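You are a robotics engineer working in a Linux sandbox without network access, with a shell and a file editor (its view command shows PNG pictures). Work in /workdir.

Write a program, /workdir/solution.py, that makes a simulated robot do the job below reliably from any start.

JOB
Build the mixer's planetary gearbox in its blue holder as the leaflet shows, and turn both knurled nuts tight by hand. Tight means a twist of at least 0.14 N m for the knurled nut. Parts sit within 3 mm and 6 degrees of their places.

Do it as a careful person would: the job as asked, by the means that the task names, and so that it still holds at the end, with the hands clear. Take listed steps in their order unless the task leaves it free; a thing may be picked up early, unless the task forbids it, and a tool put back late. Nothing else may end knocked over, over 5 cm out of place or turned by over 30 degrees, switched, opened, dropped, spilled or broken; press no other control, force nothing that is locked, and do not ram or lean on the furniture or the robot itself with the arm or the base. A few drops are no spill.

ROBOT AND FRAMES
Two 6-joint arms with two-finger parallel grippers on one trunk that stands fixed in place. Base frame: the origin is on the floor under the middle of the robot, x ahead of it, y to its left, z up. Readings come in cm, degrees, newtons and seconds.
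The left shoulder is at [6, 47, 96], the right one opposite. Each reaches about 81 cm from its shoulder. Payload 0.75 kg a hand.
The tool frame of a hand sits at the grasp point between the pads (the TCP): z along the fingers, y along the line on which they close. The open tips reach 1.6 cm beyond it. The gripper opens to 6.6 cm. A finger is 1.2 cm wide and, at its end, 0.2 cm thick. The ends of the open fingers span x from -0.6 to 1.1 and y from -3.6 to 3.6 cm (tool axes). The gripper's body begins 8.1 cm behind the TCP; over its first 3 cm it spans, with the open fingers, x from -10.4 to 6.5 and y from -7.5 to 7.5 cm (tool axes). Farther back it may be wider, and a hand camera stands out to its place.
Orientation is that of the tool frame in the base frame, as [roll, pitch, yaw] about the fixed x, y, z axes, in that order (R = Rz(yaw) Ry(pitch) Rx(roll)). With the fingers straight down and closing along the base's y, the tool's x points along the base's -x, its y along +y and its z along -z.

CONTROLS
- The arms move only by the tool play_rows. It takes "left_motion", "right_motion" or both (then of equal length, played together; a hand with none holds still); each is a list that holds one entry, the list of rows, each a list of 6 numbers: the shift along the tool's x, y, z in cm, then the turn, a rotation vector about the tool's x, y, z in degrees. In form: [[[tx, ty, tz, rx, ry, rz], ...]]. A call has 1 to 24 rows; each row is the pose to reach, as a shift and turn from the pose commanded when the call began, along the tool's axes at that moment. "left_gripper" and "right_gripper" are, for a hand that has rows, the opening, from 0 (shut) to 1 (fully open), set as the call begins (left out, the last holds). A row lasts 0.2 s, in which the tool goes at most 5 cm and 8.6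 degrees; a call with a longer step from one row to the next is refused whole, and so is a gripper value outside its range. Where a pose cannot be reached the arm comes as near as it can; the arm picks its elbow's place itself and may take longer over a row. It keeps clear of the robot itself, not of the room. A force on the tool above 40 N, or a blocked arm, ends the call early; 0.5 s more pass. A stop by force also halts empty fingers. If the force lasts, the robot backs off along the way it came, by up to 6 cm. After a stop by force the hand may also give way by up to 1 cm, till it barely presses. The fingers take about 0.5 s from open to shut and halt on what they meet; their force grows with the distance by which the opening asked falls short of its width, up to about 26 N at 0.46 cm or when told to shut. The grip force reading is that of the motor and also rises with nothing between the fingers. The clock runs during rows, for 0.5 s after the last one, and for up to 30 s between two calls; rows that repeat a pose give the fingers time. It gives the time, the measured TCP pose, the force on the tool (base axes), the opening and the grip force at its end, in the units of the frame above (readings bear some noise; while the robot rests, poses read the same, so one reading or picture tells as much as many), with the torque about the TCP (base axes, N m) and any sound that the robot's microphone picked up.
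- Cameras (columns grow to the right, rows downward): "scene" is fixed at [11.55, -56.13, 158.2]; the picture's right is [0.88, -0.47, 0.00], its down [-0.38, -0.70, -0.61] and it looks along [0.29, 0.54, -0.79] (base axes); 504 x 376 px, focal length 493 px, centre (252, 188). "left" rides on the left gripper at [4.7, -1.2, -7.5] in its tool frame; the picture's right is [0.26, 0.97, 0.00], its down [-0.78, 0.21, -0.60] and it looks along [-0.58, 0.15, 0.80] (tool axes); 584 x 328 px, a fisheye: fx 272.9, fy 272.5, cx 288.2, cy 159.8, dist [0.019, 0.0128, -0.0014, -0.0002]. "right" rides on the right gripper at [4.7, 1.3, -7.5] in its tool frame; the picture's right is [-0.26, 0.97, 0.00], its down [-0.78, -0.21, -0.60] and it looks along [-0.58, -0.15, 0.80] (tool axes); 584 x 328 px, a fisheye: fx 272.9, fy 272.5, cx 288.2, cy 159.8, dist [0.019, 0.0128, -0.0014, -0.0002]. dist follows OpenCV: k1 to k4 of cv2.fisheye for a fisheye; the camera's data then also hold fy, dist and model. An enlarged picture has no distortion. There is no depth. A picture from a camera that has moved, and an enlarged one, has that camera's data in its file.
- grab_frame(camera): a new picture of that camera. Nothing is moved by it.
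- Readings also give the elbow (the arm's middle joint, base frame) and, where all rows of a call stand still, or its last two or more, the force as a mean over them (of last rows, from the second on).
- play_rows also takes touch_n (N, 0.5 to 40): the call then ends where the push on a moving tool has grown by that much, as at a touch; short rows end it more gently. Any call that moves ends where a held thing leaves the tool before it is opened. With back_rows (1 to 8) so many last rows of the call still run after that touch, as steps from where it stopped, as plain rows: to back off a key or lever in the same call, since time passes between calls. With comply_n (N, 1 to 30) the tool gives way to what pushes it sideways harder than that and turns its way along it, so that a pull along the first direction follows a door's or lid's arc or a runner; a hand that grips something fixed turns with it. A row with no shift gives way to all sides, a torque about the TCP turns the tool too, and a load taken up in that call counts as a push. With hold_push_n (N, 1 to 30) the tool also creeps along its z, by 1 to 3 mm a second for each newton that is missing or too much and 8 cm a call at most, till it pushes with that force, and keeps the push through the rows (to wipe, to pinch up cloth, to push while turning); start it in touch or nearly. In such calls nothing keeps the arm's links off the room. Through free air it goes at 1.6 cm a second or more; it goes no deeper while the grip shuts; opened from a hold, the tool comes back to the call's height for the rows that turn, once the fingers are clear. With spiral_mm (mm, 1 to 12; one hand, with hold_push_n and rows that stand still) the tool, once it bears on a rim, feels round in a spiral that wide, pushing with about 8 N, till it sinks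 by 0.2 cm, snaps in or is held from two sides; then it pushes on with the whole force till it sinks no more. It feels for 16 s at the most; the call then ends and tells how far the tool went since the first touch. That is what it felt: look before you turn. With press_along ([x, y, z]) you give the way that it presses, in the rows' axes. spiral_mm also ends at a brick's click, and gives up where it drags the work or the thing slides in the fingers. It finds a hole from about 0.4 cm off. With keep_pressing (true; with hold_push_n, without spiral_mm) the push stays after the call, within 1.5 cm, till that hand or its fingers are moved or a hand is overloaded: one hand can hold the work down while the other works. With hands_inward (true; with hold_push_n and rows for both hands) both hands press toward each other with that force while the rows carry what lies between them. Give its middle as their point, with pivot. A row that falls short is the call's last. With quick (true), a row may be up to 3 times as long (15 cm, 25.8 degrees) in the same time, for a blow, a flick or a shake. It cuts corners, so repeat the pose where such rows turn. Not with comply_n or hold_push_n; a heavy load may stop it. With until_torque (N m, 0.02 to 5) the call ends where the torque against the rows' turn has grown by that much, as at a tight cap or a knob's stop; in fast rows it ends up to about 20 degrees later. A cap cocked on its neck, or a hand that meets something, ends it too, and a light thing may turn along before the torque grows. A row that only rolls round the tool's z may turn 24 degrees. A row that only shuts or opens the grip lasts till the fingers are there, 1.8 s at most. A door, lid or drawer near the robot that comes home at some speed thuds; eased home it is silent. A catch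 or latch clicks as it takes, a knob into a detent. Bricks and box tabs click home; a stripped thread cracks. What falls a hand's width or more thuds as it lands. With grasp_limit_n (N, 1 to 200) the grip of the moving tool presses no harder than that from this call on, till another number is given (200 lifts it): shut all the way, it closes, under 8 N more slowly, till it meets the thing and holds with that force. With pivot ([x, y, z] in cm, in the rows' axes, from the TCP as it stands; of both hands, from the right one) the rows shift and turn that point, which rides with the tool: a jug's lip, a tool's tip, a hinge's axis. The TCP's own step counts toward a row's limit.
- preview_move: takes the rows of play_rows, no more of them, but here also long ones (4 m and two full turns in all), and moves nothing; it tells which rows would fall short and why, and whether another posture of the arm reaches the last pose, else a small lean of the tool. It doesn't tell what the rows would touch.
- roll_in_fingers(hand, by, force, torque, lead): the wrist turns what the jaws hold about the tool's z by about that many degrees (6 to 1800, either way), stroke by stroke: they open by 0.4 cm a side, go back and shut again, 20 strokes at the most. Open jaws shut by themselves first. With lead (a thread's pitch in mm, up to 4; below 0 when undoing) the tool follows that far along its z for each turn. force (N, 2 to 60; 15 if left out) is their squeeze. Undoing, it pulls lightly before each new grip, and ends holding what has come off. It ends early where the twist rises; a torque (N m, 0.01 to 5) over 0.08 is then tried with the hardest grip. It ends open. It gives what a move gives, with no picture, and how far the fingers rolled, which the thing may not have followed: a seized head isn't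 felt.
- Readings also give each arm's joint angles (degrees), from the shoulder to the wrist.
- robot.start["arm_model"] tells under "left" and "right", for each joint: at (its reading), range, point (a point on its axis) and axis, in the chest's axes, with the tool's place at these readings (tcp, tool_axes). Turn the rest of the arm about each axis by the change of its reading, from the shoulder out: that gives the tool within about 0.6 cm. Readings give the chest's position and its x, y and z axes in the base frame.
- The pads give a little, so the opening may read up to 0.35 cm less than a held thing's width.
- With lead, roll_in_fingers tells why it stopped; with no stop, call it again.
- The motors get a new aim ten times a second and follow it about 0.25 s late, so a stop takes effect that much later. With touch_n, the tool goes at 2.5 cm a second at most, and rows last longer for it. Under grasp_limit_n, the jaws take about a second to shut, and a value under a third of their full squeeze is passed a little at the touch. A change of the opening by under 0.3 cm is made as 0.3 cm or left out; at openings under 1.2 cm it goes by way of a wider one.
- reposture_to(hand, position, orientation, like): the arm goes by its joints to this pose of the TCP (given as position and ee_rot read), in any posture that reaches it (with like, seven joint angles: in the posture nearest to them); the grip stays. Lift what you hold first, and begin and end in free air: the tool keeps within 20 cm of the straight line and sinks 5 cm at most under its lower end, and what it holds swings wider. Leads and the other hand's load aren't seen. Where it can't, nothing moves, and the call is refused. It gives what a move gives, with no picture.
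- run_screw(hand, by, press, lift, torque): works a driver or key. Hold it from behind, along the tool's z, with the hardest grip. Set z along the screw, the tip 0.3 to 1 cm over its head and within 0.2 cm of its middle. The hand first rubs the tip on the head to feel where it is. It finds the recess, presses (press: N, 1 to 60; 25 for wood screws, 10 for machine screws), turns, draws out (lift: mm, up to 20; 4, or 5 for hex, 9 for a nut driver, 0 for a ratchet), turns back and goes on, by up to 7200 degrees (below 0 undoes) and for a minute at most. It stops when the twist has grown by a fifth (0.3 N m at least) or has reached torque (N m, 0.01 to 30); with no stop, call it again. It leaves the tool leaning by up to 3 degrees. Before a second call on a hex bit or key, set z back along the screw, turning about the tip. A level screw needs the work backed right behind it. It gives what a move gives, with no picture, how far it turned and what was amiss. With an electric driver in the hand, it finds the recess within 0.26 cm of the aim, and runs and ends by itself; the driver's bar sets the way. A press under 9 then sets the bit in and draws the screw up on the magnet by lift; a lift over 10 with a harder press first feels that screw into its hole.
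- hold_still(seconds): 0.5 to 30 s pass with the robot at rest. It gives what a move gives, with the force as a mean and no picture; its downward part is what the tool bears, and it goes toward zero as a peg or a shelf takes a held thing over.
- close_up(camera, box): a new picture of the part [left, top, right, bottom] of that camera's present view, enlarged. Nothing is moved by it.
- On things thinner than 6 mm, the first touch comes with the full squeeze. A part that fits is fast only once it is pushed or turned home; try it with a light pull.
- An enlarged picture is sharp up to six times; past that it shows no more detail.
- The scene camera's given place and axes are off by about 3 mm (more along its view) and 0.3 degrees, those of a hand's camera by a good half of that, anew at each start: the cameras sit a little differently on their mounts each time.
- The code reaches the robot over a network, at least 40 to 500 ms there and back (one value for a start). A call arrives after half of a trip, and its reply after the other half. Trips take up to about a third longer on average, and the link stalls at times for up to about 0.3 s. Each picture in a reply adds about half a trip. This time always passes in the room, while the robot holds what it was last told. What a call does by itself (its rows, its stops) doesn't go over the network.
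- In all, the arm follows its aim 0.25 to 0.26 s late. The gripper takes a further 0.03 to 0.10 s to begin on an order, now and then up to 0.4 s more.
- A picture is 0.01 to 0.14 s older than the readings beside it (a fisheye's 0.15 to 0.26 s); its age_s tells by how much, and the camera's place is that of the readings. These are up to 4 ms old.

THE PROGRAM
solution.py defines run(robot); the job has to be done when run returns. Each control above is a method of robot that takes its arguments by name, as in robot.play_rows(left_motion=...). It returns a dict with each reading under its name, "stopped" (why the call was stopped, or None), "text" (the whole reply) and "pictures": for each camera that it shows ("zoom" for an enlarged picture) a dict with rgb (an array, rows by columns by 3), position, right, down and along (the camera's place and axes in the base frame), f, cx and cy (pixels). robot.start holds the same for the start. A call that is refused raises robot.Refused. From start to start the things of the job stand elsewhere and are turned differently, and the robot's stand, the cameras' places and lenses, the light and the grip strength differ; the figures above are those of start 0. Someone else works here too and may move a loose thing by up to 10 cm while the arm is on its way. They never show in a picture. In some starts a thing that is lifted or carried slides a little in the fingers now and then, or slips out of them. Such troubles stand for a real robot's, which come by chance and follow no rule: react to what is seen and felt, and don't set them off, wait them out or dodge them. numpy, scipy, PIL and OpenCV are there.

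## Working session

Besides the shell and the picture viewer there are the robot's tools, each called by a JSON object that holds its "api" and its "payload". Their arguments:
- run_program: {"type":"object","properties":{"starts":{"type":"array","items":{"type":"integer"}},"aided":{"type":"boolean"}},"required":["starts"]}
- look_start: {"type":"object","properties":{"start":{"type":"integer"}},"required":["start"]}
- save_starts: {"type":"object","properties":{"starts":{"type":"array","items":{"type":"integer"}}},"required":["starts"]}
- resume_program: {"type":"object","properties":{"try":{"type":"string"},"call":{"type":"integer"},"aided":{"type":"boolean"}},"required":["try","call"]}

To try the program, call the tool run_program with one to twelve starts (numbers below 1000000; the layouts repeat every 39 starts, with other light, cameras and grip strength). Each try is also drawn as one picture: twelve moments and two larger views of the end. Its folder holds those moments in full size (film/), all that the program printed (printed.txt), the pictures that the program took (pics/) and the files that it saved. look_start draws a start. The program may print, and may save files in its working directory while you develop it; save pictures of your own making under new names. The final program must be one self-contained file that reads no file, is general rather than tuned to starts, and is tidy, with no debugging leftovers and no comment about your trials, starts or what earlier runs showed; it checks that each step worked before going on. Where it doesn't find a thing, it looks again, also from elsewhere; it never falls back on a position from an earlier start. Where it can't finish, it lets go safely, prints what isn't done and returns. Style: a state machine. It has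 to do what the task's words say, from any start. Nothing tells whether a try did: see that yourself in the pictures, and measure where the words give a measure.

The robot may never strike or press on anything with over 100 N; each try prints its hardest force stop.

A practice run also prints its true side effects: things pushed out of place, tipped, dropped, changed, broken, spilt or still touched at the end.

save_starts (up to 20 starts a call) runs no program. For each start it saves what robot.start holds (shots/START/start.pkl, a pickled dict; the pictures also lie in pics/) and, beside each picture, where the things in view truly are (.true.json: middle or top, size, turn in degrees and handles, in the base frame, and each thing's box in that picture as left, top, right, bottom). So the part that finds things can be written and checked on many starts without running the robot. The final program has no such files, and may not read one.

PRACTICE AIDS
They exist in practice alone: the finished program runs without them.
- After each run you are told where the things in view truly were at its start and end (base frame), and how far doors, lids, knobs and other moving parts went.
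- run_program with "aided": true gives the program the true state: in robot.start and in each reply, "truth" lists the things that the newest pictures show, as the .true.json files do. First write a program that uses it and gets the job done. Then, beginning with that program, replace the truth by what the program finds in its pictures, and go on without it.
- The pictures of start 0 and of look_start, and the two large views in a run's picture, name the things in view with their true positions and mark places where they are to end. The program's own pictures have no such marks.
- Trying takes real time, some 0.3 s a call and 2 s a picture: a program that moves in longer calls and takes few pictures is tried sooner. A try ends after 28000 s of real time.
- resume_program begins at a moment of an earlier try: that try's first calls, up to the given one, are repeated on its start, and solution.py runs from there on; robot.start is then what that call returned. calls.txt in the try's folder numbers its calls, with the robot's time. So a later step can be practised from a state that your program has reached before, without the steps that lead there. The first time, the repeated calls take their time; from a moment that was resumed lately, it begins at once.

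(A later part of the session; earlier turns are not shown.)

```bash
cd /workdir; cat src/f_world.py
```

```text
# ----------------------------------------------------------------------------------------------
# What is known of the bench, and how the gripper gets at things on it.
# ----------------------------------------------------------------------------------------------

TRAVEL = BENCH + 13.5
DOWN = np.diag([-1.0, 1, -1])
WORK_AREA = ((-24, 24), (-59, 40))  # ahead of and to the left of the holder
BORDER = -43  # to the right of this lie the things of another job
CELL = 0.4


def leaflet_corners(foot, right, left):
    return [(foot + x, y, BENCH + z) for y in (right, left) for x, z in ((0, 0), (15, 27), (25, 0))]


@dataclass(eq=False)
class Thing:
    kind: Kind
    frame: np.ndarray
    fitted: bool = False
    set_aside: bool = False

    @property
    def body(self):
        return self.kind.shape, self.frame

    @property
    def middle(self):
        return self.kind.middle(self.frame)

    def clashes(self, other):
        """Whether the two cannot both be there."""
        apart = length((self.middle - other.middle)[:2])
        if self.kind is other.kind:
            return apart < max(1.7, 0.7 * self.kind.width)
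        alike = abs(self.kind.height - other.kind.height) < 2 or tipped(self.frame) or tipped(other.frame)
        return apart < 1.2 and alike and BLOCK not in (self.kind, other.kind)


class World:
    def __init__(self, holder):
        self.holder = holder
        self.things = []
        self.lost = []  # things that were not there when the hand came for them
        ahead, across = (np.arange(*ends, CELL) for ends in WORK_AREA)
        self.cells = np.stack(np.broadcast_arrays(ahead[:, None], across, 0), -1) + holder[:3, 3]
        self.green = np.zeros(self.cells.shape[:2], bool)
        self.bench = self.green.copy()
        self.own = self.cells[..., 1] > holder[1, 3] + BORDER
        self.clutter = Shape().box((0, 150), (-150, holder[1, 3] + BORDER), (0, BENCH + 5.5))
        self.searched = self.own
        self.raise_walls()

    def note_bench(self, view):
        """Take in where a view shows the bare bench."""
        green = view.sample(view.project(self.cells), view.colours["green"].astype(np.float32)) > 0.9
        green[green] = view.sees(self.cells[green])
        self.green |= ndimage.binary_opening(green)
        if self.green.any():
            rim = cv2.convexHull(np.argwhere(self.green)[:, ::-1].astype(np.int32))
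            self.bench = cv2.fillConvexPoly(self.green.astype(np.uint8), rim, 1) > 0
        self.raise_walls()

    def raise_walls(self):
        """Leaflets stand in a row behind the holder, except where the bench was seen to go on, and for
        a few cm beyond its end. A wall is behind them."""
        xs, ys = self.cells[:, 0, 0], self.cells[0, :, 1]
        ends = np.where(self.green, xs[:, None], 0).max(0)[np.abs(ys - self.holder[1, 3]) < 14]
        foot = self.holder[0, 3] + np.clip(np.percentile(ends, 70) - self.holder[0, 3], 8.5, 11)
        gaps = self.green[(xs > foot + 2.5) & (xs < foot + 11)].sum(0) > 1
        beyond = ndimage.binary_dilation(~self.green.any(0), iterations=4)
        gaps = ndimage.binary_dilation(gaps, iterations=12, mask=beyond)
        edges = np.r_[-150, ys, 150]
        self.leaflets, self.foot = Shape(), foot
        for run, in ndimage.find_objects(ndimage.label(~np.r_[False, gaps, False])[0]):
            right, left = edges[run][[0, -1]]
            if left - right > 9:
                self.leaflets.hull(leaflet_corners(foot, right, left))
        self.walls = Shape().box((0, 150), (-150, 150), (0, BENCH)).box((-40, 18), (-70, 70), (0, 89))
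        self.walls.box((foot + 19.5, 150), (-150, 150), (0, 200))
        self.walls.box((xs[0], 150), (ys[-1], 150), (0, BENCH + 7))
        self.walls.hulls += self.leaflets.hulls

    def on_bench(self, places):
        cells = np.round((places[..., :2] - self.cells[0, 0, :2]) / CELL).astype(int) + 1
        rows, columns = np.moveaxis(np.clip(cells, 0, np.array(self.bench.shape) + 1), -1, 0)
        return np.pad(self.bench & self.searched, 1)[rows, columns]

    def gearbox(self):
        return [(HOLDER, self.holder)] + [thing.body for thing in self.things if thing.fitted]

    def loose(self):
        return [thing for thing in self.things if not thing.fitted and thing.kind is not BLOCK]

    def in_holder(self, thing):
        return length((thing.middle - self.holder[:3, 3])[:2]) < 4.5 and thing.frame[2, 3] > BENCH + 0.7

    def hinders(self, thing, wanted):
        """Whether a loose thing stands on a wanted one, or stands tall beside the holder."""
        beside = length((thing.middle - self.holder[:3, 3])[:2]) < 8
        if beside and thing.kind.heights(thing.frame)[1] > BENCH + 2.6:
            return True
        return not tipped(thing.frame) and self.support(thing.kind, thing.frame[:3, 3])[0] in wanted

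    def bodies(self, but=None):
        return [(HOLDER, self.holder)] + [thing.body for thing in self.things if thing is not but]

    def enter(self, thing):
        """Note a loose thing, in the place of whatever was believed to lie there."""
        self.things = [other for other in self.things if other.fitted or not thing.clashes(other)] + [thing]

    def forget(self, *things):
        self.things = [thing for thing in self.things if thing not in things]
        self.lost += things

    def times_lost(self, thing):
        """How often the hand has come in vain for such a thing at this place."""
        return sum(thing.clashes(other) and tipped(thing.frame) == tipped(other.frame) for other in self.lost)

    def foreign(self, thing, missed):
        """Whether what looks like a part rather is one of the other job's things."""
        beyond = thing.frame[1, 3] < self.holder[1, 3] + BORDER
        return beyond and (thing.kind not in missed or self.times_lost(thing) > 0)

    def support(self, kind, place):
        """What a part that stands over this place rests on, if not the bench, and at what height."""
        for thing in self.things:
            x, y, _ = carry(inverse(thing.frame), place)
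            if thing.kind is BLOCK and abs(x) < 2.3 and abs(y) < 9.6:
                return thing, BENCH + (2.0 if kind is BLACK_CARRIER else BLOCK.height)
            if (thing.kind.reversible and not thing.fitted and kind.height > 2.5 and kind is not BLOCK
                    and math.hypot(x, y) < thing.kind.width / 2 + 0.1):
                return thing, thing.frame[2, 3] + thing.kind.height
        x, y, _ = carry(inverse(self.holder), place)
        return None, BENCH + 0.6 * (abs(x) < 4.3 and abs(y) < 5.6)

    def drop(self, kind, frame):
        """How far a part in this pose is above the bench, the holder's plate or the block."""
        skin = carry(frame, kind.shape.skin)
        floor = np.full(len(skin), BENCH)
        blocks = [(thing.frame, (2.3, 9.6), BLOCK.height) for thing in self.things if thing.kind is BLOCK]
        for base, half, height in [(self.holder, (4.2, 5.5), 0.6), *blocks]:
            over = (np.abs(carry(inverse(base), skin)[:, :2]) < np.array(half) - 0.2).all(1)
            floor[over & (height < 1 or over.mean() > 0.5)] = BENCH + height
        return (skin[:, 2] - floor).min()

    def laid_down(self, kind, frame):
        """How a part comes to rest when it is let go in this pose."""
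        tilt = kind.lying[0] if kind.lying and tipped(frame) and not kind.reversible else 0
        frame = tilted_to(frame, tilt, kind.middle(frame))
        return shifted(frame, -UP * self.drop(kind, frame))

    def obstacles(self, place, but=None):
        """Points on everything that stands round a place."""
        points = np.vstack([carry(frame, shape.skin) for shape, frame in self.bodies(but)])
        away = length(points[:, :2] - place[:2])
        return points[(away < 22) & (points[:, 2] > place[2] - 2.5)]

    def clearance(self, tool, opening, points):
        """The gripper's room, less an allowance that grows with the distance from its tips."""
        hand = fingers(round(opening, 1))
        corners = np.vstack(hand.corners + PALM.corners)
        reach, upper = length(corners - PINCH), corners[:, 2] < -4
        corners = carry(tool, corners)
        room = (self.walls.distance(corners) - 0.07 * reach)[reach > opening / 2 + 2].min()
        room = max(room, room / 8 + 0.085)  # at need, a part of that allowance is given up
        room = self.clutter.distance(corners[upper]).min(initial=room)
        local = carry(inverse(tool), points[points[:, 2] > corners[:, 2].min() - 0.03])
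        allowance = 0.04 * np.maximum(1.6 - local[:, 2], 0)
        for shape, near in ((hand, (np.abs(local[:, 0]) < 4.2) & (local[:, 2] < 2.6)),
                            (PALM, local[:, 2] < -5.5)):
            near &= np.abs(local[:, 1]) < 8.5
            room = (shape.distance(local[near]) - allowance[near]).min(initial=room)
        return room


def grasp(kind, lean, yaw):
    """The tool's pose in the frame of a part that it holds. The fingers lean about the line on
    which they close: with the camera below them for a positive lean, else with it above."""
    rotation = about_z(yaw) @ about_y(-lean) @ DOWN
    to_corner = np.clip(lean / 75, -0.2, 0.2)
    height = kind.grip + 0.5 * abs(math.cos(lean * RAD)) + (0.5 - abs(to_corner)) * abs(math.sin(lean * RAD))
    return pose(UP * height - rotation @ (PINCH + (to_corner, 0, 0)), rotation)


def tool_for(kind, frame, lean, yaw):
    """The tool's pose that holds a part in this pose, with the fingertips clear of what it lies on."""
    tool = (frame if kind.eared else unspun(frame)) @ grasp(kind, lean, yaw)
    if tipped(frame):
        tips = carry(tool, TIP_CORNERS)[:, 2].min()
        return shifted(tool, UP * max(0, kind.heights(frame)[0] + 0.12 - tips))
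    return tool


def squared(grip, kind):
    """Where the shutting pads bring a part that stands so in the tool's frame."""
    pinch = carry(grip, UP * (kind.grip + 0.3))
    tilt = np.cross(grip[:3, 2], grip[:3, 2] * (1, 0, 1)) / RAD
    return nudge(np.r_[0, -pinch[1], 0, tilt], pinch) @ grip


def stances(world, arm, thing, frame, opening, rise, leans=range(-50, 51, 5)):
    """The cost of each lean and yaw at which the arm can hold a part in this pose."""
    kind, costs = thing.kind, {}
    points = world.obstacles(carry(frame, UP * kind.grip), thing)
    if kind.eared:
        ears = length(kind.shape.skin[:, :2]) > kind.width / 2 + 0.15
        points = np.vstack([points, carry(frame, kind.shape.skin[ears])])
    # Only under a wide part that lies on its side is there room for one finger to be the lower.
    yaws = [yaw for yaw in range(0, 360, 10)
            if kind.eared or not on_its_side(frame) or abs(wrap(yaw, 180)) <= 30 * (kind.width > 4)]
    for lean, yaw in itertools.product(leans, yaws):
        tool = tool_for(kind, frame, lean, yaw)
        strain = max(arm.strain(tool), arm.strain(shifted(tool, UP * rise)))
        if strain < 1:
            room = min(world.clearance(tool, width, points)
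                       for width in {opening, kind.width if kind.eared else opening})
            if room > 0.03:
                costs[lean, yaw] = 2 * strain ** 2 + 12 * max(0, 0.6 - room) ** 2 + awkward(tool)
    return costs


def lean_of(tool):
    return math.atan2(-tool[2, 0], -tool[2, 2]) / RAD


def awkward(tool):
    """The camera sees best from straight above, and the fingers hold best when upright."""
    lean = lean_of(tool)
    return (((lean + 26) / 40) ** 2 + (lean / 32) ** 2) / 2 + 6 * tool[2, 1] ** 2


@dataclass
class Plan:
    arm: Arm
    thing: Thing
    goal: np.ndarray
    lean: float
    pick_yaw: float
    place_yaw: float
    cost: float = 0.0
    fits: bool = False  # whether the part goes into the gearbox, or is only set aside

    def likeness(self, other):
        turns = wrap(np.array([self.pick_yaw - other.pick_yaw, self.place_yaw - other.place_yaw]))
        apart = ((self.lean - other.lean) / 15) ** 2 + (turns / 40) ** 2
        return (self.arm is other.arm) * np.exp(-apart).sum()


def cheapest(plans):
    return min(filter(None, plans), key=lambda plan: plan.cost, default=None)


def plan_transfer(world, arms, thing, start, goal, rise, failed, held=None):
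    """The easiest way, unlike the failed ones, to take a part, unless it is held, to the goal."""
    kind, plans = thing.kind, []
    leans = [lean for lean in range(-150, 151, 5)
             if all(abs(abs(lean) - tilt_of(frame)) < 53 + 10 * tipped(start) for frame in (start, goal))]
    for arm in arms:
        if held:
            picks = {(held.lean, held.pick_yaw): 0}
        else:
            picks = stances(world, arm, thing, start, open_for(kind), 5, leans)
        places = stances(world, arm, thing, goal, kind.width + 0.5, rise, sorted({lean for lean, _ in picks}))
        for (lean, pick_yaw), (same, place_yaw) in itertools.product(picks, places):
            if lean == same and not (kind.eared and (pick_yaw - place_yaw) % 180):
                plan = Plan(arm, thing, goal, lean, pick_yaw, place_yaw)
                plan.cost = picks[lean, pick_yaw] + places[lean, place_yaw] + sum(map(plan.likeness, failed))
                plans.append(plan)
    return cheapest(plans)


def roomy_places(world, thing):
    """Places on the bench, the best first, where a part has room round it."""
    free = world.bench & world.own
    free[world.cells[..., 0] > world.foot - 6] = False
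    for shape, frame in world.bodies(thing):
        cells = np.round((carry(frame, shape.skin)[:, :2] - world.cells[0, 0, :2]) / CELL).astype(int)
        free[tuple(np.clip(cells, 0, np.array(free.shape) - 1).T)] = False
    room = ndimage.distance_transform_edt(np.pad(free, 1))[1:-1, 1:-1] * CELL - thing.kind.size / 2
    away = length((world.cells - world.holder[:3, 3])[..., :2])
    merit = np.where((room > 1.5) & (away > 11), np.minimum(room, 5) - away / 15, -np.inf)
    while merit.max() > -np.inf:
        place = world.cells[np.unravel_index(merit.argmax(), merit.shape)]
        merit[length(world.cells - place) < 6] = -np.inf
        yield place


def plan_aside(world, arms, thing, failed, held=None, onward=None):
    """A way to bring a part to a roomy place on the bench: upright, else leaning so that it falls
    upright, else on its side. With onward, only to poses for which that gives a further plan."""
    kind = thing.kind
    rounds = [[about_z(yaw) for yaw in ((0, 45, 90, 135) if kind.eared else (0,))]]
    if tipped(thing.frame) or held and abs(held.lean) > 30:
        tilt = 30 if kind.reversible else kind.lying[0] if kind.lying else 0
        if tilt_of(thing.frame) > 115:
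            tilt = min(90, tilt + 38)
        rounds.append([about_z(yaw) @ about_y(tilt) for yaw in range(0, 360, 45)])
        if kind is OUTPUT_CARRIER and tipped(thing.frame):  # it hardly stands on its shaft
            rounds.reverse()
    for turns, place in itertools.product(rounds, list(itertools.islice(roomy_places(world, thing), 8))):
        plans = []
        for turned in turns:
            goal = pose(rotation=turned)
            goal = shifted(goal, place - kind.middle(goal) * (1, 1, 0) - UP * kind.heights(goal)[0])
            plan = plan_transfer(world, arms, thing, thing.frame, goal, 5, failed, held)
            if plan and onward:
                further = onward(thing, world.laid_down(kind, goal))
                plan = further and replace(plan, cost=plan.cost + further.cost)
            plans.append(plan)
        if any(plans):
            return cheapest(plans)
    return None


@dataclass
class Stroke:
    """The clockwise way of the fingers round a nut."""

    arm: Arm
    lean: float
    first: float
    span: float
    depth: float  # how much lower than to carry it they grip
    opening: float  # on the way back
    cost: float
    drift: np.ndarray = field(default_factory=lambda: np.zeros(3))  # of the arm's readings, by its end

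    def tool(self, nut, share=0.0, height=0.0):
        tool = tool_for(NUT, nut, self.lean, self.first - share * self.span)
        return shifted(tool, UP * (height - self.depth) + share * self.drift)

    def play(self, nut, start, end):
        self.arm.glide(self.arm.through(self.tool(nut, share) for share in np.linspace(start, end, 16)[1:]))


def plan_stroke(world, arms, nut, seat, spans, depth, opening, failed):
    """The longest easy stroke round a nut. A deep grip holds best with the fingers upright."""
    strokes = []
    for arm in arms:
        costs = stances(world, arm, nut, shifted(seat, -UP * depth), opening, 3)
        angles = {stance: arm.angles_for(tool_for(NUT, seat, *stance)) for stance in costs}
        for (lean, first), span in itertools.product(costs, spans):
            way = [(lean, yaw % 360) for yaw in range(first - span, first + 1, 10)]
            worst = max(costs.get(stance, np.inf) for stance in way)
            if worst < np.inf and np.abs(np.diff([angles[stance] for stance in way], axis=0)).max() < 20:
                tried = sum(other.arm is arm and abs(other.lean - lean) < 12 for other in failed)
                cost = 300 / span + worst + tried + depth * (lean / 10) ** 2
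                strokes.append(Stroke(arm, lean, first, span, depth, opening, cost))
    if not strokes:
        raise Trouble("there is no room to turn the nut")
    return cheapest(strokes)


def open_for(kind):
    return min(kind.width + 1.6, FULL_OPENING)


def lifted(arm, angles, level):
    """Raise the arm at its shoulder till the whole gripper is above a level."""
    angles = angles.copy()
    for _ in range(3):
        points = carry(arm.tool_at(angles), HAND_CORNERS)
        lowest = points[points[:, 2].argmin()]
        angles[SHOULDER] -= max(0, level - lowest[2]) / length((lowest - arm.chain.shoulder)[:2]) / RAD
    return angles


def drawn_back(arm, angles, foot):
    """Draw the arm back till the whole gripper is before the row of leaflets."""
    for _ in range(2):
        x, _, z = carry(arm.tool_at(angles), HAND_CORNERS).T
        depth = (x - foot - (z - BENCH) * 15 / 27)[z < BENCH + 31].max(initial=-9) + 4
        if depth > 0:
            angles = angles + np.r_[np.linalg.solve(arm.chain.rates(angles)[:3, :3], (-depth, 0, 0)), 0, 0, 0]
    return angles


def travel(arm, target, foot, hang=0.0, **options):
    """Go over everything on the bench, and before the leaflets, to a pose."""
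    start, (end,) = arm.angles, arm.through([target])
    count = int(np.abs(end - start).max() / 5) + 2
    over = [lifted(arm, angles, TRAVEL + hang) for angles in np.linspace(start, end, count)]
    path = [start, over[0], *(drawn_back(arm, angles, foot) for angles in over), over[-1], end]
    fine = [angles for pair in itertools.pairwise(path) for angles in np.linspace(*pair, 4)[1:]]
    arm.glide(fine, **options)


def viewpoint(arm, point, lean, yaw, distance):
    """The tool's pose from which its camera sees a point just ahead of the fingertips."""
    rotation = about_z(yaw) @ about_y(-lean) @ DOWN
    eye = arm.mount[:3, 3]
    return pose(point - rotation @ (eye + unit(np.array([1.0, 0, 1.6]) - eye) * distance), rotation)


def bearing(arm, point):
    way = point - arm.chain.shoulder
    return math.atan2(way[1], way[0]) / RAD


def find_viewpoint(world, arm, point, distance, lean, turned):
    """The viewpoint nearest to the wished lean and turn from the arm's own line, or None."""
    choices = sorted(itertools.product(range(-50, 51, 5), range(-90, 91, 10)),
                     key=lambda choice: math.hypot(choice[0] - lean, (choice[1] - turned) / 2))
    points = world.obstacles(point)
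    for lean, turned in choices:
        tool = viewpoint(arm, point, lean, bearing(arm, point) + turned + 180 * (lean < 0), distance)
        if arm.strain(tool) < 0.7 and world.clearance(tool, FULL_OPENING, points) > 2.5:
            return tool
    return None
```

```bash
cd /workdir; cat src/g_see.py src/g_sort.py
```

```text
# ----------------------------------------------------------------------------------------------
# Finding the holder, and learning from it how the arms and cameras lie off their readings.
# ----------------------------------------------------------------------------------------------


class SceneCamera:
    def __init__(self, robot):
        self.robot = robot
        self.lens = View(robot.start["pictures"]["scene"])

    def look_wide(self):
        return View(self.robot.grab_frame(camera="scene")["pictures"]["scene"], bench=self.lens.bench)

    def look(self, point, radius):
        box = self.lens.box_round(point, radius)
        return View(self.robot.close_up(camera="scene", box=box)["pictures"]["zoom"], bench=self.lens.bench)


def blobs(mask, least):
    count, labels, stats, middles = cv2.connectedComponentsWithStats(mask.astype(np.uint8))
    return [(labels == k, middles[k]) for k in range(1, count) if stats[k, 4] >= least]


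def holder_guesses(view):
    """Places on the bench where something blue of about the holder's size lies."""
    guesses = []
    for mask, middle in blobs(view.colours["blue"], 40):
        place = view.on_level(middle, BENCH + 1.5)
        if 15 < mask.sum() / view.scale(place) ** 2 < 200 and abs(place[1]) < 30 and place[0] < 66:
            guesses.append(pose([*place[:2], BENCH]))
    return guesses


def fit_holder(view, frame, spread, search):
    first = fit([view], [(HOLDER, frame)], frame[:3, 3], spread, search=search, reach=0.6, grain=0.12)
    frame = first.motion @ frame
    second = fit([view], [(HOLDER, frame)], frame[:3, 3], spread, reach=0.25)
    second.motion = second.motion @ first.motion
    return second


def seek_holder(camera, tilt):
    """The holder's pose as seen by a camera whose own tilt is known so well, or None."""
    for guess in holder_guesses(camera.look_wide()):
        view = camera.look(guess[:3, 3] + 2 * UP, 9)
        found = fit_holder(view, guess, spread_of([3, 3, tilt], [tilt, tilt, 2 + tilt]), 5)
        if found.match > 0.55:
            return pose([*(found.motion @ guess)[:2, 3], BENCH], yaw=yaw_of(found.motion))
    return None


def solve_offsets(arms, sights, seen):
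    """Joint offsets of the arms, and the holder's pose, from sights of it: each the arm, its
    angles and the holder's pose in its camera's frame."""
    def holder_of(values):
        return pose(seen[:3, 3] + values[:3], yaw=yaw_of(seen) + values[3])

    def misses(values):
        offsets = dict(zip(arms, values[4:].reshape(-1, 6)))
        found = [values[:4] / (0.5, 0.5, 0.05, 0.4), values[4:] / 3]
        for arm, angles, holder in sights:
            believed = arm.chain.forward(angles + offsets[arm]) @ arm.mount @ holder
            found.append(gap(believed, holder_of(values)) / np.repeat([0.2, 0.4], 3))
        return np.concatenate(found)

    values = least_squares(misses, np.zeros(4 + 6 * len(arms)), loss="soft_l1").x
    for arm, offsets in zip(arms, values[4:].reshape(-1, 6)):
        arm.offsets = offsets
    return holder_of(values)


def fit_fingers(views):
    """Where the open fingers are in views that are placed in the tool's frame."""
    def tried(share):
        start = pose(share * (views[0].eye - PINCH))
        found = fit(views, [(fingers(FULL_OPENING), start)], np.zeros(3), spread_of(0.25, 0.01),
                    search=0.6, reach=0.25)
        return found.match, found.motion @ start

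    return best(map(tried, np.linspace(-0.06, 0.06, 5)))


def move(things, motion):
    for thing in things:
        thing.frame = motion @ thing.frame


def find_turn(view, group, parts, others, angles, doubt, reach):
    """The motion by which a group among the parts has turned about its axis, tried from these angles."""
    pivot, spread = group[0].frame[:3, 3], spread_of([0.03, 0.03, 0.002], [0.01, 0.01, doubt])
    others = others + [(*thing.body, 0.02) for thing in parts if thing not in group]

    def tried(angle):
        start = nudge(np.r_[0, 0, 0, 0, 0, angle], pivot)
        bodies = [(thing.kind.shape, start @ thing.frame) for thing in group]
        found = fit([view], bodies, pivot, spread, others, reach=reach)
        return (found.match - 0.25) * found.count - 6 * (angle != 0), found.motion @ start

    return best(map(tried, angles))[1]


def fit_gearbox(view, holder, built, in_front, point, search):
    """How well the gearbox matches a view, the motion by which it appears moved, and its parts'
    poses. It has some play in its holder, and the carrier on top turns freely with its planets."""
    motion, parts = np.eye(4), [replace(thing) for thing in built]
    casing = [thing for thing in parts if thing.kind.eared]
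    carriers = [[thing for thing in parts[carrier:] if not thing.kind.eared]
                for carrier, covered in ((2, 7), (8, 13)) if carrier < len(parts) <= covered]
    for search in (search, 0):
        bodies = [(HOLDER, motion @ holder)] + [thing.body for thing in parts]
        found = fit([view], bodies, point, spread_of(0.4, 0.7), in_front, search, 0.25)
        note("gearbox", found.match, found.count, gap(found.motion @ pose(point), pose(point)))
        motion = found.motion @ motion
        move(parts, found.motion)
        others = [*in_front, (HOLDER, motion @ holder, 0)]
        if casing:
            move(parts, find_turn(view, casing, parts, others, (0, -3, 3), 1, 0.15))
        for group in carriers:
            move(group, find_turn(view, group, parts, others, range(-40, 41, 8), 3, 0.12))
        if found.match > 0.5:
            break
    return found.match, motion, [inverse(motion) @ thing.frame for thing in parts]


def resting_spread(kind, frame, shift, rise):
    """How far off a part may be that lies about so on something."""
    spread = spread_of([shift, shift, rise], [2.5, 2.5, 4] if tipped(frame) else 0.4)
    spread[3:, 3:] += 16 * bool(kind.period) * np.outer(frame[:3, 2], frame[:3, 2])
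    return spread


def best(tries):
    return max(tries, key=lambda entry: entry[0])


def refine(views, kind, frame, spread, others=(), search=0.0, reach=0.2):
    found = fit(views, [(kind.shape, frame)], kind.middle(frame), spread, others, search, reach, 0.05)
    return found.match, found.motion @ frame


def fit_part(view, kind, frame, spread, others=(), search=0.0):
    """A part's best match and pose near a frame. Its teeth and its close-lying rims are easily
    taken one for another, so the fit starts from several turns and distances."""
    _, frame = best(refine([view], kind, frame @ pose(yaw=angle), spread, others, search)
                    for angle in kind.phases)
    to_eye = view.eye - carry(frame, UP * kind.height)
    return best(refine([view], kind, shifted(frame, share * to_eye), spread, others, reach=0.06)
                for share in (-0.025, 0, 0.025))


def fit_slid(view, kind, frame, tool):
    """The best match and pose of a part that may have slid and tilted between the pads."""
    pinch, spread = carry(tool, PINCH), spread_of(0.25, 3)
    starts = [nudge(np.r_[-UP * sunk, tool[:3, 1] * tilt], pinch) @ frame
              for sunk, tilt in itertools.product((-0.4, 0, 0.4, 0.8), (0, -7, 7, -15, 15))]
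    return best(refine([view], kind, start, spread, search=0.7) for start in starts)


def fit_caught(views, kind, seat, entry, others):
    """The best match and pose of a part that may be caught anywhere on the way to its seat."""
    def tried(frame, *searches):
        for search in searches:
            match, frame = refine(views, kind, frame, spread_of(0.4, 4), others, search, 0.4)
        return match, frame

    tilts = [np.zeros(3), *(heading(np.arange(6) * 60.0) * 12), *(heading(np.arange(8) * 45.0) * 25)]
    tries = [tried(shifted(nudge(np.r_[0, 0, 0, tilt], carry(seat, UP * kind.grip)) @ seat, UP * height), 1.5)
             for tilt in tilts for height in np.arange(0, entry + 0.7, 0.5)]
    _, frame = best(tried(frame, 0, 0, 0) for _, frame in sorted(tries, key=lambda entry: -entry[0])[:8])
    return best(refine(views, kind, frame @ pose(yaw=angle), spread_of(0.2, 3), others)
                for angle in kind.phases)
# ----------------------------------------------------------------------------------------------
# Telling what lies on the bench.
# ----------------------------------------------------------------------------------------------


def bare(world, view):
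    """Which pixels of the view's grid show the bench, and which the holder."""
    x, y = np.moveaxis(view.grid[0], 2, 0)
    return view.colours["green"][y, x], view.colours["blue"][y, x] & view.covered_by(HOLDER, world.holder, 1)


def unexplained(world, view, known, grow, thinnest):
    """Patches of the view's grid, largest first, that show neither the bench nor a known thing."""
    pixels, places = view.grid
    mask = ~np.any(bare(world, view), 0) & world.on_bench(places)
    mask[mask] = view.sees(places[mask], [(world.leaflets, np.eye(4), 0.3),
                                          *((shape, frame, 0.2) for shape, frame, _ in view.blockers)])
    for thing in known:
        if thing.kind is BLOCK:
            wooden = view.colours["bronze"][pixels[..., 1], pixels[..., 0]]
            mask &= ~(view.covered_by(*thing.body, 0.7) & wooden)
        else:
            mask &= ~view.covered_by(*thing.body, grow)
    area = (view.scale(view.on_level(view.size / 2, BENCH)) / pixels[0, 1, 0]) ** 2
    width = 2 * int(thinnest * area ** 0.5 / 2) + 1
    mask = cv2.morphologyEx(mask.astype(np.uint8), cv2.MORPH_OPEN, np.ones((width, width)))
    return sorted((patch for patch, _ in blobs(mask, 0.3 * area)), key=np.sum, reverse=True)


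def on_same_ray(view, kind, frame, level, shift=0):
    """The frame moved till the part's middle is on this level and appears shifted by so many pixels."""
    middle = kind.middle(frame)
    return shifted(frame, view.on_level(view.project(middle) + shift, level) - middle)


def rested(world, view, kind, frame):
    """The pose that looks the same in the view and rests on what lies under it."""
    if tipped(frame):
        for _ in range(2):
            frame = on_same_ray(view, kind, frame, kind.middle(frame)[2] - world.drop(kind, frame))
        return frame
    for level in BENCH + np.array([2.72, 2.0, 1.2, 0.9, 0.7, 0.6, 0]):
        place = view.on_level(view.project(kind.middle(frame)), level + kind.height / 2)
        if world.support(kind, place)[1] > level - 0.05:
            break
    return pose([*place[:2], level], yaw=yaw_of(frame))


def search_for(world, view, kind, tilt, place, reach, others):
    """The poses near a place in which the edges of a kind with this tilt lie best on the view's."""
    def laid(angle):
        frame = pose(rotation=about_z(angle) @ about_y(tilt))
        return shifted(frame, np.r_[(place - kind.middle(frame))[:2], BENCH - kind.heights(frame)[0]])

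    def tried(frame, reach, grain=0.06):
        shift, score = view.best_shift([(kind.shape, frame)], reach, others, grain)
        return score, on_same_ray(view, kind, frame, kind.middle(frame)[2], shift)

    turns = np.arange(3) * kind.period / 3 if kind.period else [0]
    if tilt:
        tries = [tried(laid(angle), reach, 0.12) for angle in range(0, 360, 6)]
        peaks = [now for last, now, following in zip(tries[-1:] + tries, tries, tries[1:] + tries)
                 if now[0] >= max(last[0], following[0])]
        starts = sorted(peaks, key=lambda entry: -entry[0])[:3]
    else:
        starts = [best(tried(laid(angle), reach) for angle in turns)]
    if kind.period > 30:
        turns = np.arange(0, kind.period, 5 if kind.eared else 10)
    for _, frame in starts:
        frame = rested(world, view, kind, frame)
        score, frame = best(tried(frame @ pose(yaw=angle), 0.25 if kind.period > 30 else 0.6)
                            for angle in turns)
        if score > (0.13 if tilt else 0.2):
            yield rested(world, view, kind, frame)


def shares_of(ground, view, kind, frame):
    """How much of what a part would cover in a view shows this ground, and how much round it."""
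    around = view.covered_by(kind.shape, frame, 0.5) & ~view.covered_by(kind.shape, frame, 0.17)
    return [ground[mask].sum() / max(1, mask.sum()) for mask in (view.covered_by(kind.shape, frame), around)]


def matches(world, view, kind, frame, match):
    """Whether a match is good enough. A lying part needs fewer edges if its outline just fills what
    neither the bench nor a known thing explains."""
    lack = kind.least_match(frame) - match
    if 0 < lack < 0.16 and tipped(frame):
        known = [view.covered_by(*body, 0.2) for body in world.bodies() if body[0] is not kind.shape]
        within, around = shares_of(np.any([bare(world, view)[0], *known], 0), view, kind, frame)
        return within < 0.3 and around > 0.85
    return lack <= 0


def stands_out(world, view, kind, frame):
    """Whether a part is no piece of the holder; if it has tipped over, also whether it is no piece
    of another thing, and bare ground shows round it and not within it."""
    bench, holder = bare(world, view)
    if not tipped(frame):
        return shares_of(holder, view, kind, frame)[0] < 0.5
    others = [(*thing.body, 0.4) for thing in world.things if thing.kind not in (kind, BLOCK)]
    within, around = shares_of(bench | holder, view, kind, frame)
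    return (view.sees(kind.middle(frame)[None], others)[0] and within < 0.5
            and around > (0.5 if kind.size < 4 else 0.35))


def weigh(world, view, kind, frame, others):
    """Fit a part near a frame. Returns how much speaks for it, and its pose."""
    match, frame = fit_part(view, kind, frame, resting_spread(kind, frame, 0.3, 0.3), others)
    doubt = 0.05 * tipped(frame) * world.times_lost(Thing(kind, frame))
    if (not matches(world, view, kind, frame, match - doubt)
            or view.sees(carry(frame, kind.shape.skin)).mean() < 0.75
            or not view.has_colour(kind.colour, kind.shape, frame, others, not tipped(frame))
            or not stands_out(world, view, kind, frame)):
        return 0.0, frame
    edges = len(view.edges([(kind.shape, frame)], others)[0]) * kind.shape.spacing
    return max(match + 0.05 - kind.least_match(frame), match / 12) * math.sqrt(edges), frame


def identify(world, view, patch, others, seen, missed):
    """The new part that best explains a patch of the view, or None. Missed kinds may have tipped over."""
    pixels = view.grid[0][patch]
    span = 2 * cv2.minEnclosingCircle(view.grid[1][patch][:, :2].astype(np.float32))[1]
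    spots = cv2.kmeans(pixels.astype(np.float32), int(np.clip(span / 4.5, 1, 4)), None,
                       (cv2.TERM_CRITERIA_MAX_ITER, 8, 0), 1, cv2.KMEANS_PP_CENTERS)[2]
    tries = [(0, None)]
    lying = [(kind, tilt) for kind in missed for tilt in kind.lying]
    for kind, tilt in [(kind, 0) for kind in PARTS] + lying:
        shown = view.colours[kind.colour][pixels[:, 1], pixels[:, 0]] if kind.colour != "steel" else [1]
        if span < 0.7 * (min(kind.size, 4.5) if tilt else kind.width) or np.mean(shown) < 0.03:
            continue
        level = BENCH + (1 if tilt else min(kind.grip + 0.5, kind.height))
        reach = min(4, abs(span - kind.width) / 2 + 1 + bool(tilt))
        for spot in spots if kind in missed else [pixels.mean(0)]:
            for frame in search_for(world, view, kind, tilt, view.on_level(spot, level), reach, others):
                evidence, frame = weigh(world, view, kind, frame, others)
                thing = Thing(kind, frame)
                if not (world.foreign(thing, missed)
                        or any(length(thing.middle - other.middle) < 1.5 for other in seen)):
                    tries.append((evidence, thing))
    note("  ident", "%.1f" % span, *("%s:%.0f/%.2f" % (t[1].kind.name, tilt_of(t[1].frame), t[0]) for t in sorted(tries, key=lambda t: -t[0])[:3] if t[0]))
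    return best(tries)[1]


def find_block(world, view):
    pixels, places = view.grid
    wood = view.colours["bronze"] & world.on_bench(places)
    wood[wood] = view.sees(places[wood], [(world.leaflets, np.eye(4), 0.3)])
    for patch, _ in blobs(ndimage.binary_opening(wood, iterations=3), 1500):
        top = view.on_level(pixels[patch], BENCH + BLOCK.height)[:, :2].astype(np.float32)
        middle, (first, second), angle = cv2.minAreaRect(top)
        frame = pose([*middle, BENCH], yaw=angle + 90 * (first > second))
        found = fit([view], [(BLOCK.shape, frame)], frame[:3, 3], spread_of([3, 3, 0.01], [0.01, 0.01, 3]),
                    search=6, reach=0.8, grain=0.15)
        note("block", found.match, found.count, max(first, second))
        if max(first, second) > 6 and found.match > 0.5 and found.count > 110:
            world.enter(Thing(BLOCK, found.motion @ frame))


def vanished(view, thing):
    """Whether a view shows bare bench where a loose thing was."""
    covered = view.covered_by(*thing.body)
    return view.sees(thing.middle[None])[0] and covered.any() and view.colours["green"][covered].mean() > 0.9


def take_stock(world, view, missed):
    """Bring the world's loose things up to date with an enlarged view. Returns those seen in it."""
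    known = [thing for thing in world.things if thing.fitted or thing.kind is BLOCK]
    seen, failed = [], np.zeros(view.grid[1].shape[:2], bool)
    for _ in range(10):
        patches = [patch for patch in unexplained(world, view, known + seen, 0.12, 0.2)
                   if not failed[patch].all()]
        if not patches:
            break
        others = [(*body, 0.05) for body in world.gearbox()] + [
            (thing.kind.shape, shifted(thing.frame, 1.5 * unit(view.eye - thing.middle)), 0.12)
            for thing in seen if thing.kind.height > 2.5]
        thing = identify(world, view, patches[0], others, seen, missed)
        if thing is None:
            failed |= patches[0]
        else:
            seen.append(thing)
            world.enter(Thing(thing.kind, rested(world, view, thing.kind, thing.frame)))
    for thing in seen:
        world.enter(Thing(thing.kind, rested(world, view, thing.kind, thing.frame)))
    return seen
```

```bash
cd /workdir; sed -n 1,340p src/h_job.py
```

```text
# ----------------------------------------------------------------------------------------------
# The job.
# ----------------------------------------------------------------------------------------------


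@dataclass
class Step:
    kind: Kind
    host: int | None  # the step whose part carries this one
    place: tuple  # in the host's frame
    entry: float  # the height over its seat at which it first meets the gearbox
    release: float  # the height at which the fingers have to let go


STEPS = [
    Step(HOUSING, None, (0, 0, 2.4), 1.2, 0),
    Step(LARGE_BEARING, 0, (0, 0, 1.7), 0.9, 0.5),
    Step(OUTPUT_CARRIER, 0, (0, 0, -1.6), 4.2, 0.3),
    *(Step(STEEL_PLANET, 2, (*at, 4.85), 1.15, 0.7) for at in pin_places(4)),
    Step(TALL_RING, 0, (0, 0, 2.6), 4.9, 0),
    Step(BLACK_CARRIER, 2, (0, 0, 4.9), 1.15, 0.2),
    *(Step(BRONZE_PLANET, 8, (*at, 1.77), 0.83, 0.3) for at in pin_places(3)),
    Step(SHORT_RING, 0, (0, 0, 4.6), 2.9, 0),
    Step(PINION, 8, (0, 0, 1.77), 0.9, 0),
    Step(COVER, 0, (0, 0, 6.0), 2.85, 0),
    Step(SMALL_BEARING, 14, (0, 0, 0.88), 1.95, 0.55),
    *(Step(NUT, 0, (*at, 6.8), 0.72, 0.5) for at in STUDS),
]
PITCH = 0.08
RUN_DOWN = 2100  # how far a nut turns before it nears its seat
TIGHT = 0.14  # N m
STATIONS = [(5, -15), (9, -30), (-10, -30), (-11, -11), (-11, 9), (4, 8), (9, 29), (-9, 27)]
STANDS = [(28, 25, 0), (22, 30, 35), (22, 30, -35), (22, 5, 0), (21, -20, 30), (19, -35, 20), (19, -30, -25)]
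PATIENCE = 8  # setbacks in one step


class State(enum.Enum):
    (FIND_HOLDER, CALIBRATE, SURVEY, SEARCH, CHOOSE, PICK, INSERT, SET_DOWN, CHECK, SCREW, TIGHTEN,
     NEXT_STEP, RECOVER, GIVE_UP, FINISH, END) = range(16)


class Job:
    """A state machine: each state is the method of its name, and returns the next state."""

    def __init__(self, robot):
        self.robot = robot
        self.arms = [Arm(robot, name) for name in ("left", "right")]
        self.scene = SceneCamera(robot)
        self.world = None
        self.arm = None  # the one at work; the other is parked
        self.plan = None
        self.grip = None  # the held part's pose in the tool's frame
        self.built = []
        self.stroke = None
        self.turned = 0  # by how much the step's nut has been turned
        self.failed = []  # the step's plans that did not work
        self.failed_strokes = []
        self.setbacks = 0
        self.last_seen = None  # where a part went missing
        self.doubts = []
        self.state = self.interrupted = State.FIND_HOLDER

    def run(self):
        while self.state is not State.END:
            try:
                self.state = getattr(self, self.state.name.lower())()
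            except (Trouble, self.robot.Refused, ValueError, IndexError, cv2.error) as trouble:
                print(f"{self.state.name.lower()}: {trouble}")
                self.setbacks += 1
                if self.state is State.FINISH:
                    self.state = State.END
                elif self.state is State.GIVE_UP:
                    self.state = State.FINISH
                elif self.world is None or self.setbacks > PATIENCE + 2:
                    self.state = State.GIVE_UP
                elif self.state is not State.RECOVER:
                    self.interrupted, self.state = self.state, State.RECOVER

    @property
    def step(self):
        return STEPS[len(self.built)]

    @property
    def seat(self):
        base = self.world.holder if self.step.host is None else self.built[self.step.host].frame
        return pose(carry(base, self.step.place), yaw=yaw_of(base))

    @property
    def rest(self):
        """Where the step's part should now be, once it is let go."""
        left = max(0, self.step.release - PITCH * self.turned / 360) if self.step.kind is NUT else 0
        return shifted(self.seat, UP * left)

    def lacking(self):
        needed = collections.Counter(step.kind for step in STEPS)
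        return needed - collections.Counter(thing.kind for thing in self.world.things)

    # Moving about ------------------------------------------------------------------------------

    def go(self, arm, target):
        """Travel with what the arm holds, or else with open fingers."""
        if self.arm not in (None, arm):
            self.park(self.arm)
        self.arm, arm.correction = arm, np.eye(4)
        if self.grip is None:
            arm.asked = FULL_OPENING
            travel(arm, target, self.world.foot, **{arm.name + "_gripper": 1.0})
        else:
            travel(arm, target, self.world.foot, self.plan.thing.kind.grip + 0.5)

    def park(self, arm):
        arm.correction = np.eye(4)
        travel(arm, pose(arm.chain.shoulder + (24, 0, 8), DOWN), self.world.foot if self.world else 99)

    # Getting to know the bench -----------------------------------------------------------------

    def find_holder(self):
        holder = seek_holder(self.scene, 0.01)
        for arm in self.arms:
            self.park(arm)
        if holder is None:
            holder = seek_holder(self.scene, 0.01)
        for arm in self.arms:
            if holder is None:
                travel(arm, pose((32, arm.chain.shoulder[1] / 5, BENCH + 28), about_y(-45) @ DOWN), 99)
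                holder = seek_holder(arm, 3)
                self.park(arm)
        if holder is None:
            raise Trouble("the blue holder is not to be seen")
        self.world = World(holder)
        return State.CALIBRATE

    def calibrate(self):
        """Look at the holder from several stands with each arm, and at the arm's own fingers."""
        world, seen, sights = self.world, self.world.holder, []
        for arm in self.arms:
            glimpses, before = [], len(sights)
            for distance, lean, turned in STANDS:
                target = find_viewpoint(world, arm, world.holder[:3, 3] + 2 * UP, distance, lean, turned)
                if target is None:
                    continue
                self.go(arm, target)
                doubt = 1 if len(sights) > before else 2.2
                view = arm.look(world.holder[:3, 3] + 2 * UP, 5 + 4 * doubt)
                found = fit_holder(view, world.holder, spread_of(doubt, 2 * doubt), 2.6 * doubt)
                if found.match > 0.55:
                    sights.append((arm, arm.angles, inverse(view.frame) @ found.motion @ world.holder))
                    world.holder = solve_offsets(self.arms, sights, seen)
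                if not glimpses or (len(glimpses) == 1 and lean < -25):
                    glimpses.append(arm.look_at_fingers())
            if len(sights) < before + 3:
                raise Trouble(f"the {arm.name} camera does not make out the holder")
            match, motion = fit_fingers(glimpses)
            note("fingers", match, motion[:3, 3], len(sights))
            if match > 0.5:
                arm.mount = inverse(motion) @ arm.mount
            world.holder = solve_offsets(self.arms, sights, seen)
            note(arm.offsets, world.holder[:3, 3], yaw_of(world.holder))
        self.world = World(world.holder)
        return State.SURVEY

    def look_round(self, point, fresh, lean=-20, turned=0, missed=()):
        """Look at the bench round a point, and closely at whatever is not among the fresh things."""
        world = self.world
        arm = self.arms[int(point[1] < world.holder[1, 3] / 2)]
        target = find_viewpoint(world, arm, point, 30, lean, turned)
        if target is None:
            return
        self.go(arm, target)
        wide = arm.look_wide()
        world.note_bench(wide)
        world.things = [thing for thing in world.things if thing.fitted or not vanished(wide, thing)]
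        find_block(world, wide)
        tried = length(wide.grid[1] - point) > 13
        for _ in range(16):
            known = [thing for thing in world.things if thing.fitted or thing.kind is BLOCK] + fresh
            patches = [patch for patch in unexplained(world, wide, known, 0.7, 0.6)
                       if tried[patch].mean() < 0.6]
            if not patches:
                break
            places = wide.on_level(wide.grid[0][patches[0]], BENCH + 1)
            middle = (places.min(0) + places.max(0)) / 2
            radius = np.clip(length(places - middle).max() + 2 + 1.5 * (OUTPUT_CARRIER in missed), 5, 9)
            fresh += take_stock(world, arm.look(middle, radius), missed)
            tried |= patches[0] | (length(wide.grid[1] - middle) < 3)

    def survey(self):
        fresh = []
        for ahead, left in STATIONS:
            self.look_round(self.world.holder[:3, 3] + (ahead, left, 0), fresh)
        return State.SEARCH

    def search(self):
        """Look again for what is lacking: first where it was last, then everywhere from other sides,
        and then among the other job's things too."""
        world = self.world
        for lean, turned, beyond in ((-20, 0, False), (-5, 0, True), (0, 35, True), (-30, -35, True)):
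            world.searched, fresh = world.own | beyond, []
            stations = [(0, 0), *STATIONS, *[(-10, BORDER - 5), (3, BORDER - 5)] * beyond]
            points = [world.holder[:3, 3] + (ahead, left, 0) for ahead, left in stations]
            if self.last_seen is not None:
                points = sorted([self.last_seen, *points], key=lambda point: length(point - self.last_seen))
            for point in points:
                if not self.lacking():
                    return State.CHOOSE
                note("lacking", [kind.name for kind in self.lacking()])
                self.look_round(point, fresh, lean, turned, self.lacking())
        if any(thing.kind is self.step.kind for thing in world.loose()):
            return State.CHOOSE
        print(f"The {self.step.kind.name} is not to be found.")
        return State.GIVE_UP

    # Choosing what to move ---------------------------------------------------------------------

    def choose(self):
        """Plan to fit the step's part; if that cannot be done at once, to move it or another part."""
        world, arms, kind = self.world, self.arms, self.step.kind
        wanted = [thing for thing in world.loose() if thing.kind is kind]
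        wanted = [thing for thing in wanted if world.in_holder(thing)] or wanted
        if not wanted:
            return State.SEARCH
        others = [thing for thing in world.loose() if thing not in wanted]

        def room(thing):
            return length((thing.middle - wanted[0].middle)[:2]) - thing.kind.size / 2 - thing.kind.height

        near = sorted((thing for thing in others if room(thing) < 5.5 and not thing.set_aside), key=room)

        def plans():
            yield from (plan_aside(world, arms, thing, self.failed)
                        for thing in others if world.hinders(thing, wanted))
            yield cheapest(self.plan_fitting(thing, thing.frame) for thing in wanted)
            self.setbacks += 1
            if self.setbacks < PATIENCE:
                yield plan_aside(world, arms, wanted[0], self.failed, onward=self.plan_fitting)
                yield from (plan_aside(world, arms, thing, self.failed) for thing in near)

        self.plan = next(filter(None, plans()), None)
        if self.plan is None:
            world.forget(*wanted)
            raise Trouble(f"there is no way to bring the {kind.name} to its place")
        return State.PICK

    def plan_fitting(self, thing, start):
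        goal = shifted(self.seat, UP * self.step.release)
        plan = plan_transfer(self.world, self.arms, thing, start, goal, self.step.entry + 3, self.failed)
        return plan and replace(plan, fits=True)

    def next_step(self):
        self.plan.thing.fitted = True
        self.built.append(self.plan.thing)
        self.plan, self.failed, self.failed_strokes, self.setbacks, self.turned = None, [], [], 0, 0
        return State.FINISH if len(self.built) == len(STEPS) else State.CHOOSE

    # Taking a part -----------------------------------------------------------------------------

    def locate(self, search):
        """Look at the loose part; correct where it lies and how the arm stands to the bench."""
        arm, thing, kind = self.arm, self.plan.thing, self.plan.thing.kind
        view = arm.look(thing.middle, kind.size * 0.6 + search + 0.6)
        others = [(*body, 0.05) for body in self.world.bodies(thing)]
        spread = resting_spread(kind, thing.frame, search, 0.4)
        match, frame = fit_part(view, kind, thing.frame, spread, others, search)
        note("locate", kind.name, match, gap(frame, thing.frame))
        if (not matches(self.world, view, kind, frame, match + 0.05)
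                or not view.has_colour(kind.colour, kind.shape, frame, others, strict=False)):
            raise Trouble(f"the {kind.name} is not where it was")
        level = frame if tipped(frame) else tilted_to(frame, tilt_of(thing.frame), kind.middle(frame))
        sunk = kind.heights(thing.frame)[0] - kind.heights(level)[0]
        # A picture tells the distance of a small part less surely than the arm knows its height.
        ray = unit(kind.middle(frame) - view.eye) * np.clip((3.3 / kind.width) ** 2, 0.5, 2.5)
        along = ray * ray[2] * sunk / (1 + ray[2] ** 2)
        thing.frame = shifted(level, np.r_[along[:2], sunk])
        arm.correct(shifted(frame, along) @ inverse(thing.frame), view)

    def pick(self):
        plan = self.plan
        arm, thing, kind = plan.arm, plan.thing, plan.thing.kind
        note("==", kind.name, arm.name, plan.lean, plan.pick_yaw, plan.place_yaw, plan.cost, "" if plan.fits else "ASIDE", thing.middle, tilt_of(thing.frame))

        def target(height=0.0):
            return shifted(tool_for(kind, thing.frame, plan.lean, plan.pick_yaw), UP * height)

        tool = target()
        above = kind.heights(thing.frame)[1] - carry(tool, TIP_CORNERS)[:, 2].min() + 2.5
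        back = -unit(tool[:3, 2] * (1, 1, 0)) * above * max(0, math.tan(lean_of(tool) * RAD) - 0.2)
        self.go(arm, shifted(target(above), back))
        self.locate(1.7)
        arm.grip(open_for(kind))
        near = min(1.2, above - 2)
        arm.glide(arm.line(arm.tool, target(above - 1.7)) + arm.line(target(above - 1.7), target(near)), 0.5)
        self.locate(0.4)
        arm.settle(target(0.5), within=0.12)
        arm.settle(target(0.06), within=0.1, under=0.1)
        arm.grip(0, 12)
        arm.grip(0)
        note("opening", arm.opening, arm.miss(target(), PINCH))
        if not arm.holds(kind):
            raise Trouble(f"the fingers did not shut on the {kind.name}")
        self.grip = squared(inverse(arm.tool) @ thing.frame, kind)
        arm.rise(5, 0.5)
        self.check_grip(self.look_at_held())
        return State.INSERT if plan.fits else State.SET_DOWN

    def look_at_held(self):
        kind = self.plan.thing.kind
        return self.arm.look(kind.middle(self.arm.tool @ self.grip), kind.size * 0.55 + 0.8)

    def follow_grip(self, view):
        """Follow the part in the fingers: by a little, or by more if it has clearly slid."""
        arm, thing, kind = self.arm, self.plan.thing, self.plan.thing.kind
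        held = arm.tool @ self.grip
        spread = spread_of([0.1, 0.1, 0.03], 0.2)
        spread[3:, 3:] += 9 * bool(kind.period) * np.outer(held[:3, 2], held[:3, 2])
        match, frame = refine([view], kind, held, spread, reach=0.15)
        slid = refine([view], kind, held, spread_of(0.3, [4, 4, 6]), search=0.7)
        if max(match, slid[0]) < 0.55 or slid[0] > match + 0.08:
            slid = best([slid, fit_slid(view, kind, held, arm.tool)])
        note("grip", match, gap(frame, held), *(("SLID", slid[0], gap(slid[1], held)) if slid[0] > match + 0.08 else ()))
        if slid[0] > match + 0.08:
            match, frame = slid
        if match > 0.4:
            thing.frame, self.grip = frame, inverse(arm.tool) @ frame
        return match > 0.4

    def check_grip(self, view):
        if not (self.arm.holds(self.plan.thing.kind) and self.follow_grip(view)):
            raise Trouble(f"the {self.plan.thing.kind.name} is not in the fingers as it should be")

    # Putting it in -----------------------------------------------------------------------------

    def sight_gearbox(self, height, search=0.0):
        """Look at the gearbox; correct how the arm stands to it, and how its parts have turned. Once
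        the arm knows about where it stands, a poor match, as of a tilted gearbox, changes nothing."""
        arm, thing = self.arm, self.plan.thing
        point = self.seat[:3, 3] + UP * height
        view = arm.look(point, 5.5)
        in_front = [(thing.kind.shape, thing.frame if self.grip is None else arm.tool @ self.grip, 0.08)]
        for reach in (search, search + 1):
            match, motion, frames = fit_gearbox(view, self.world.holder, self.built, in_front, point, reach)
```

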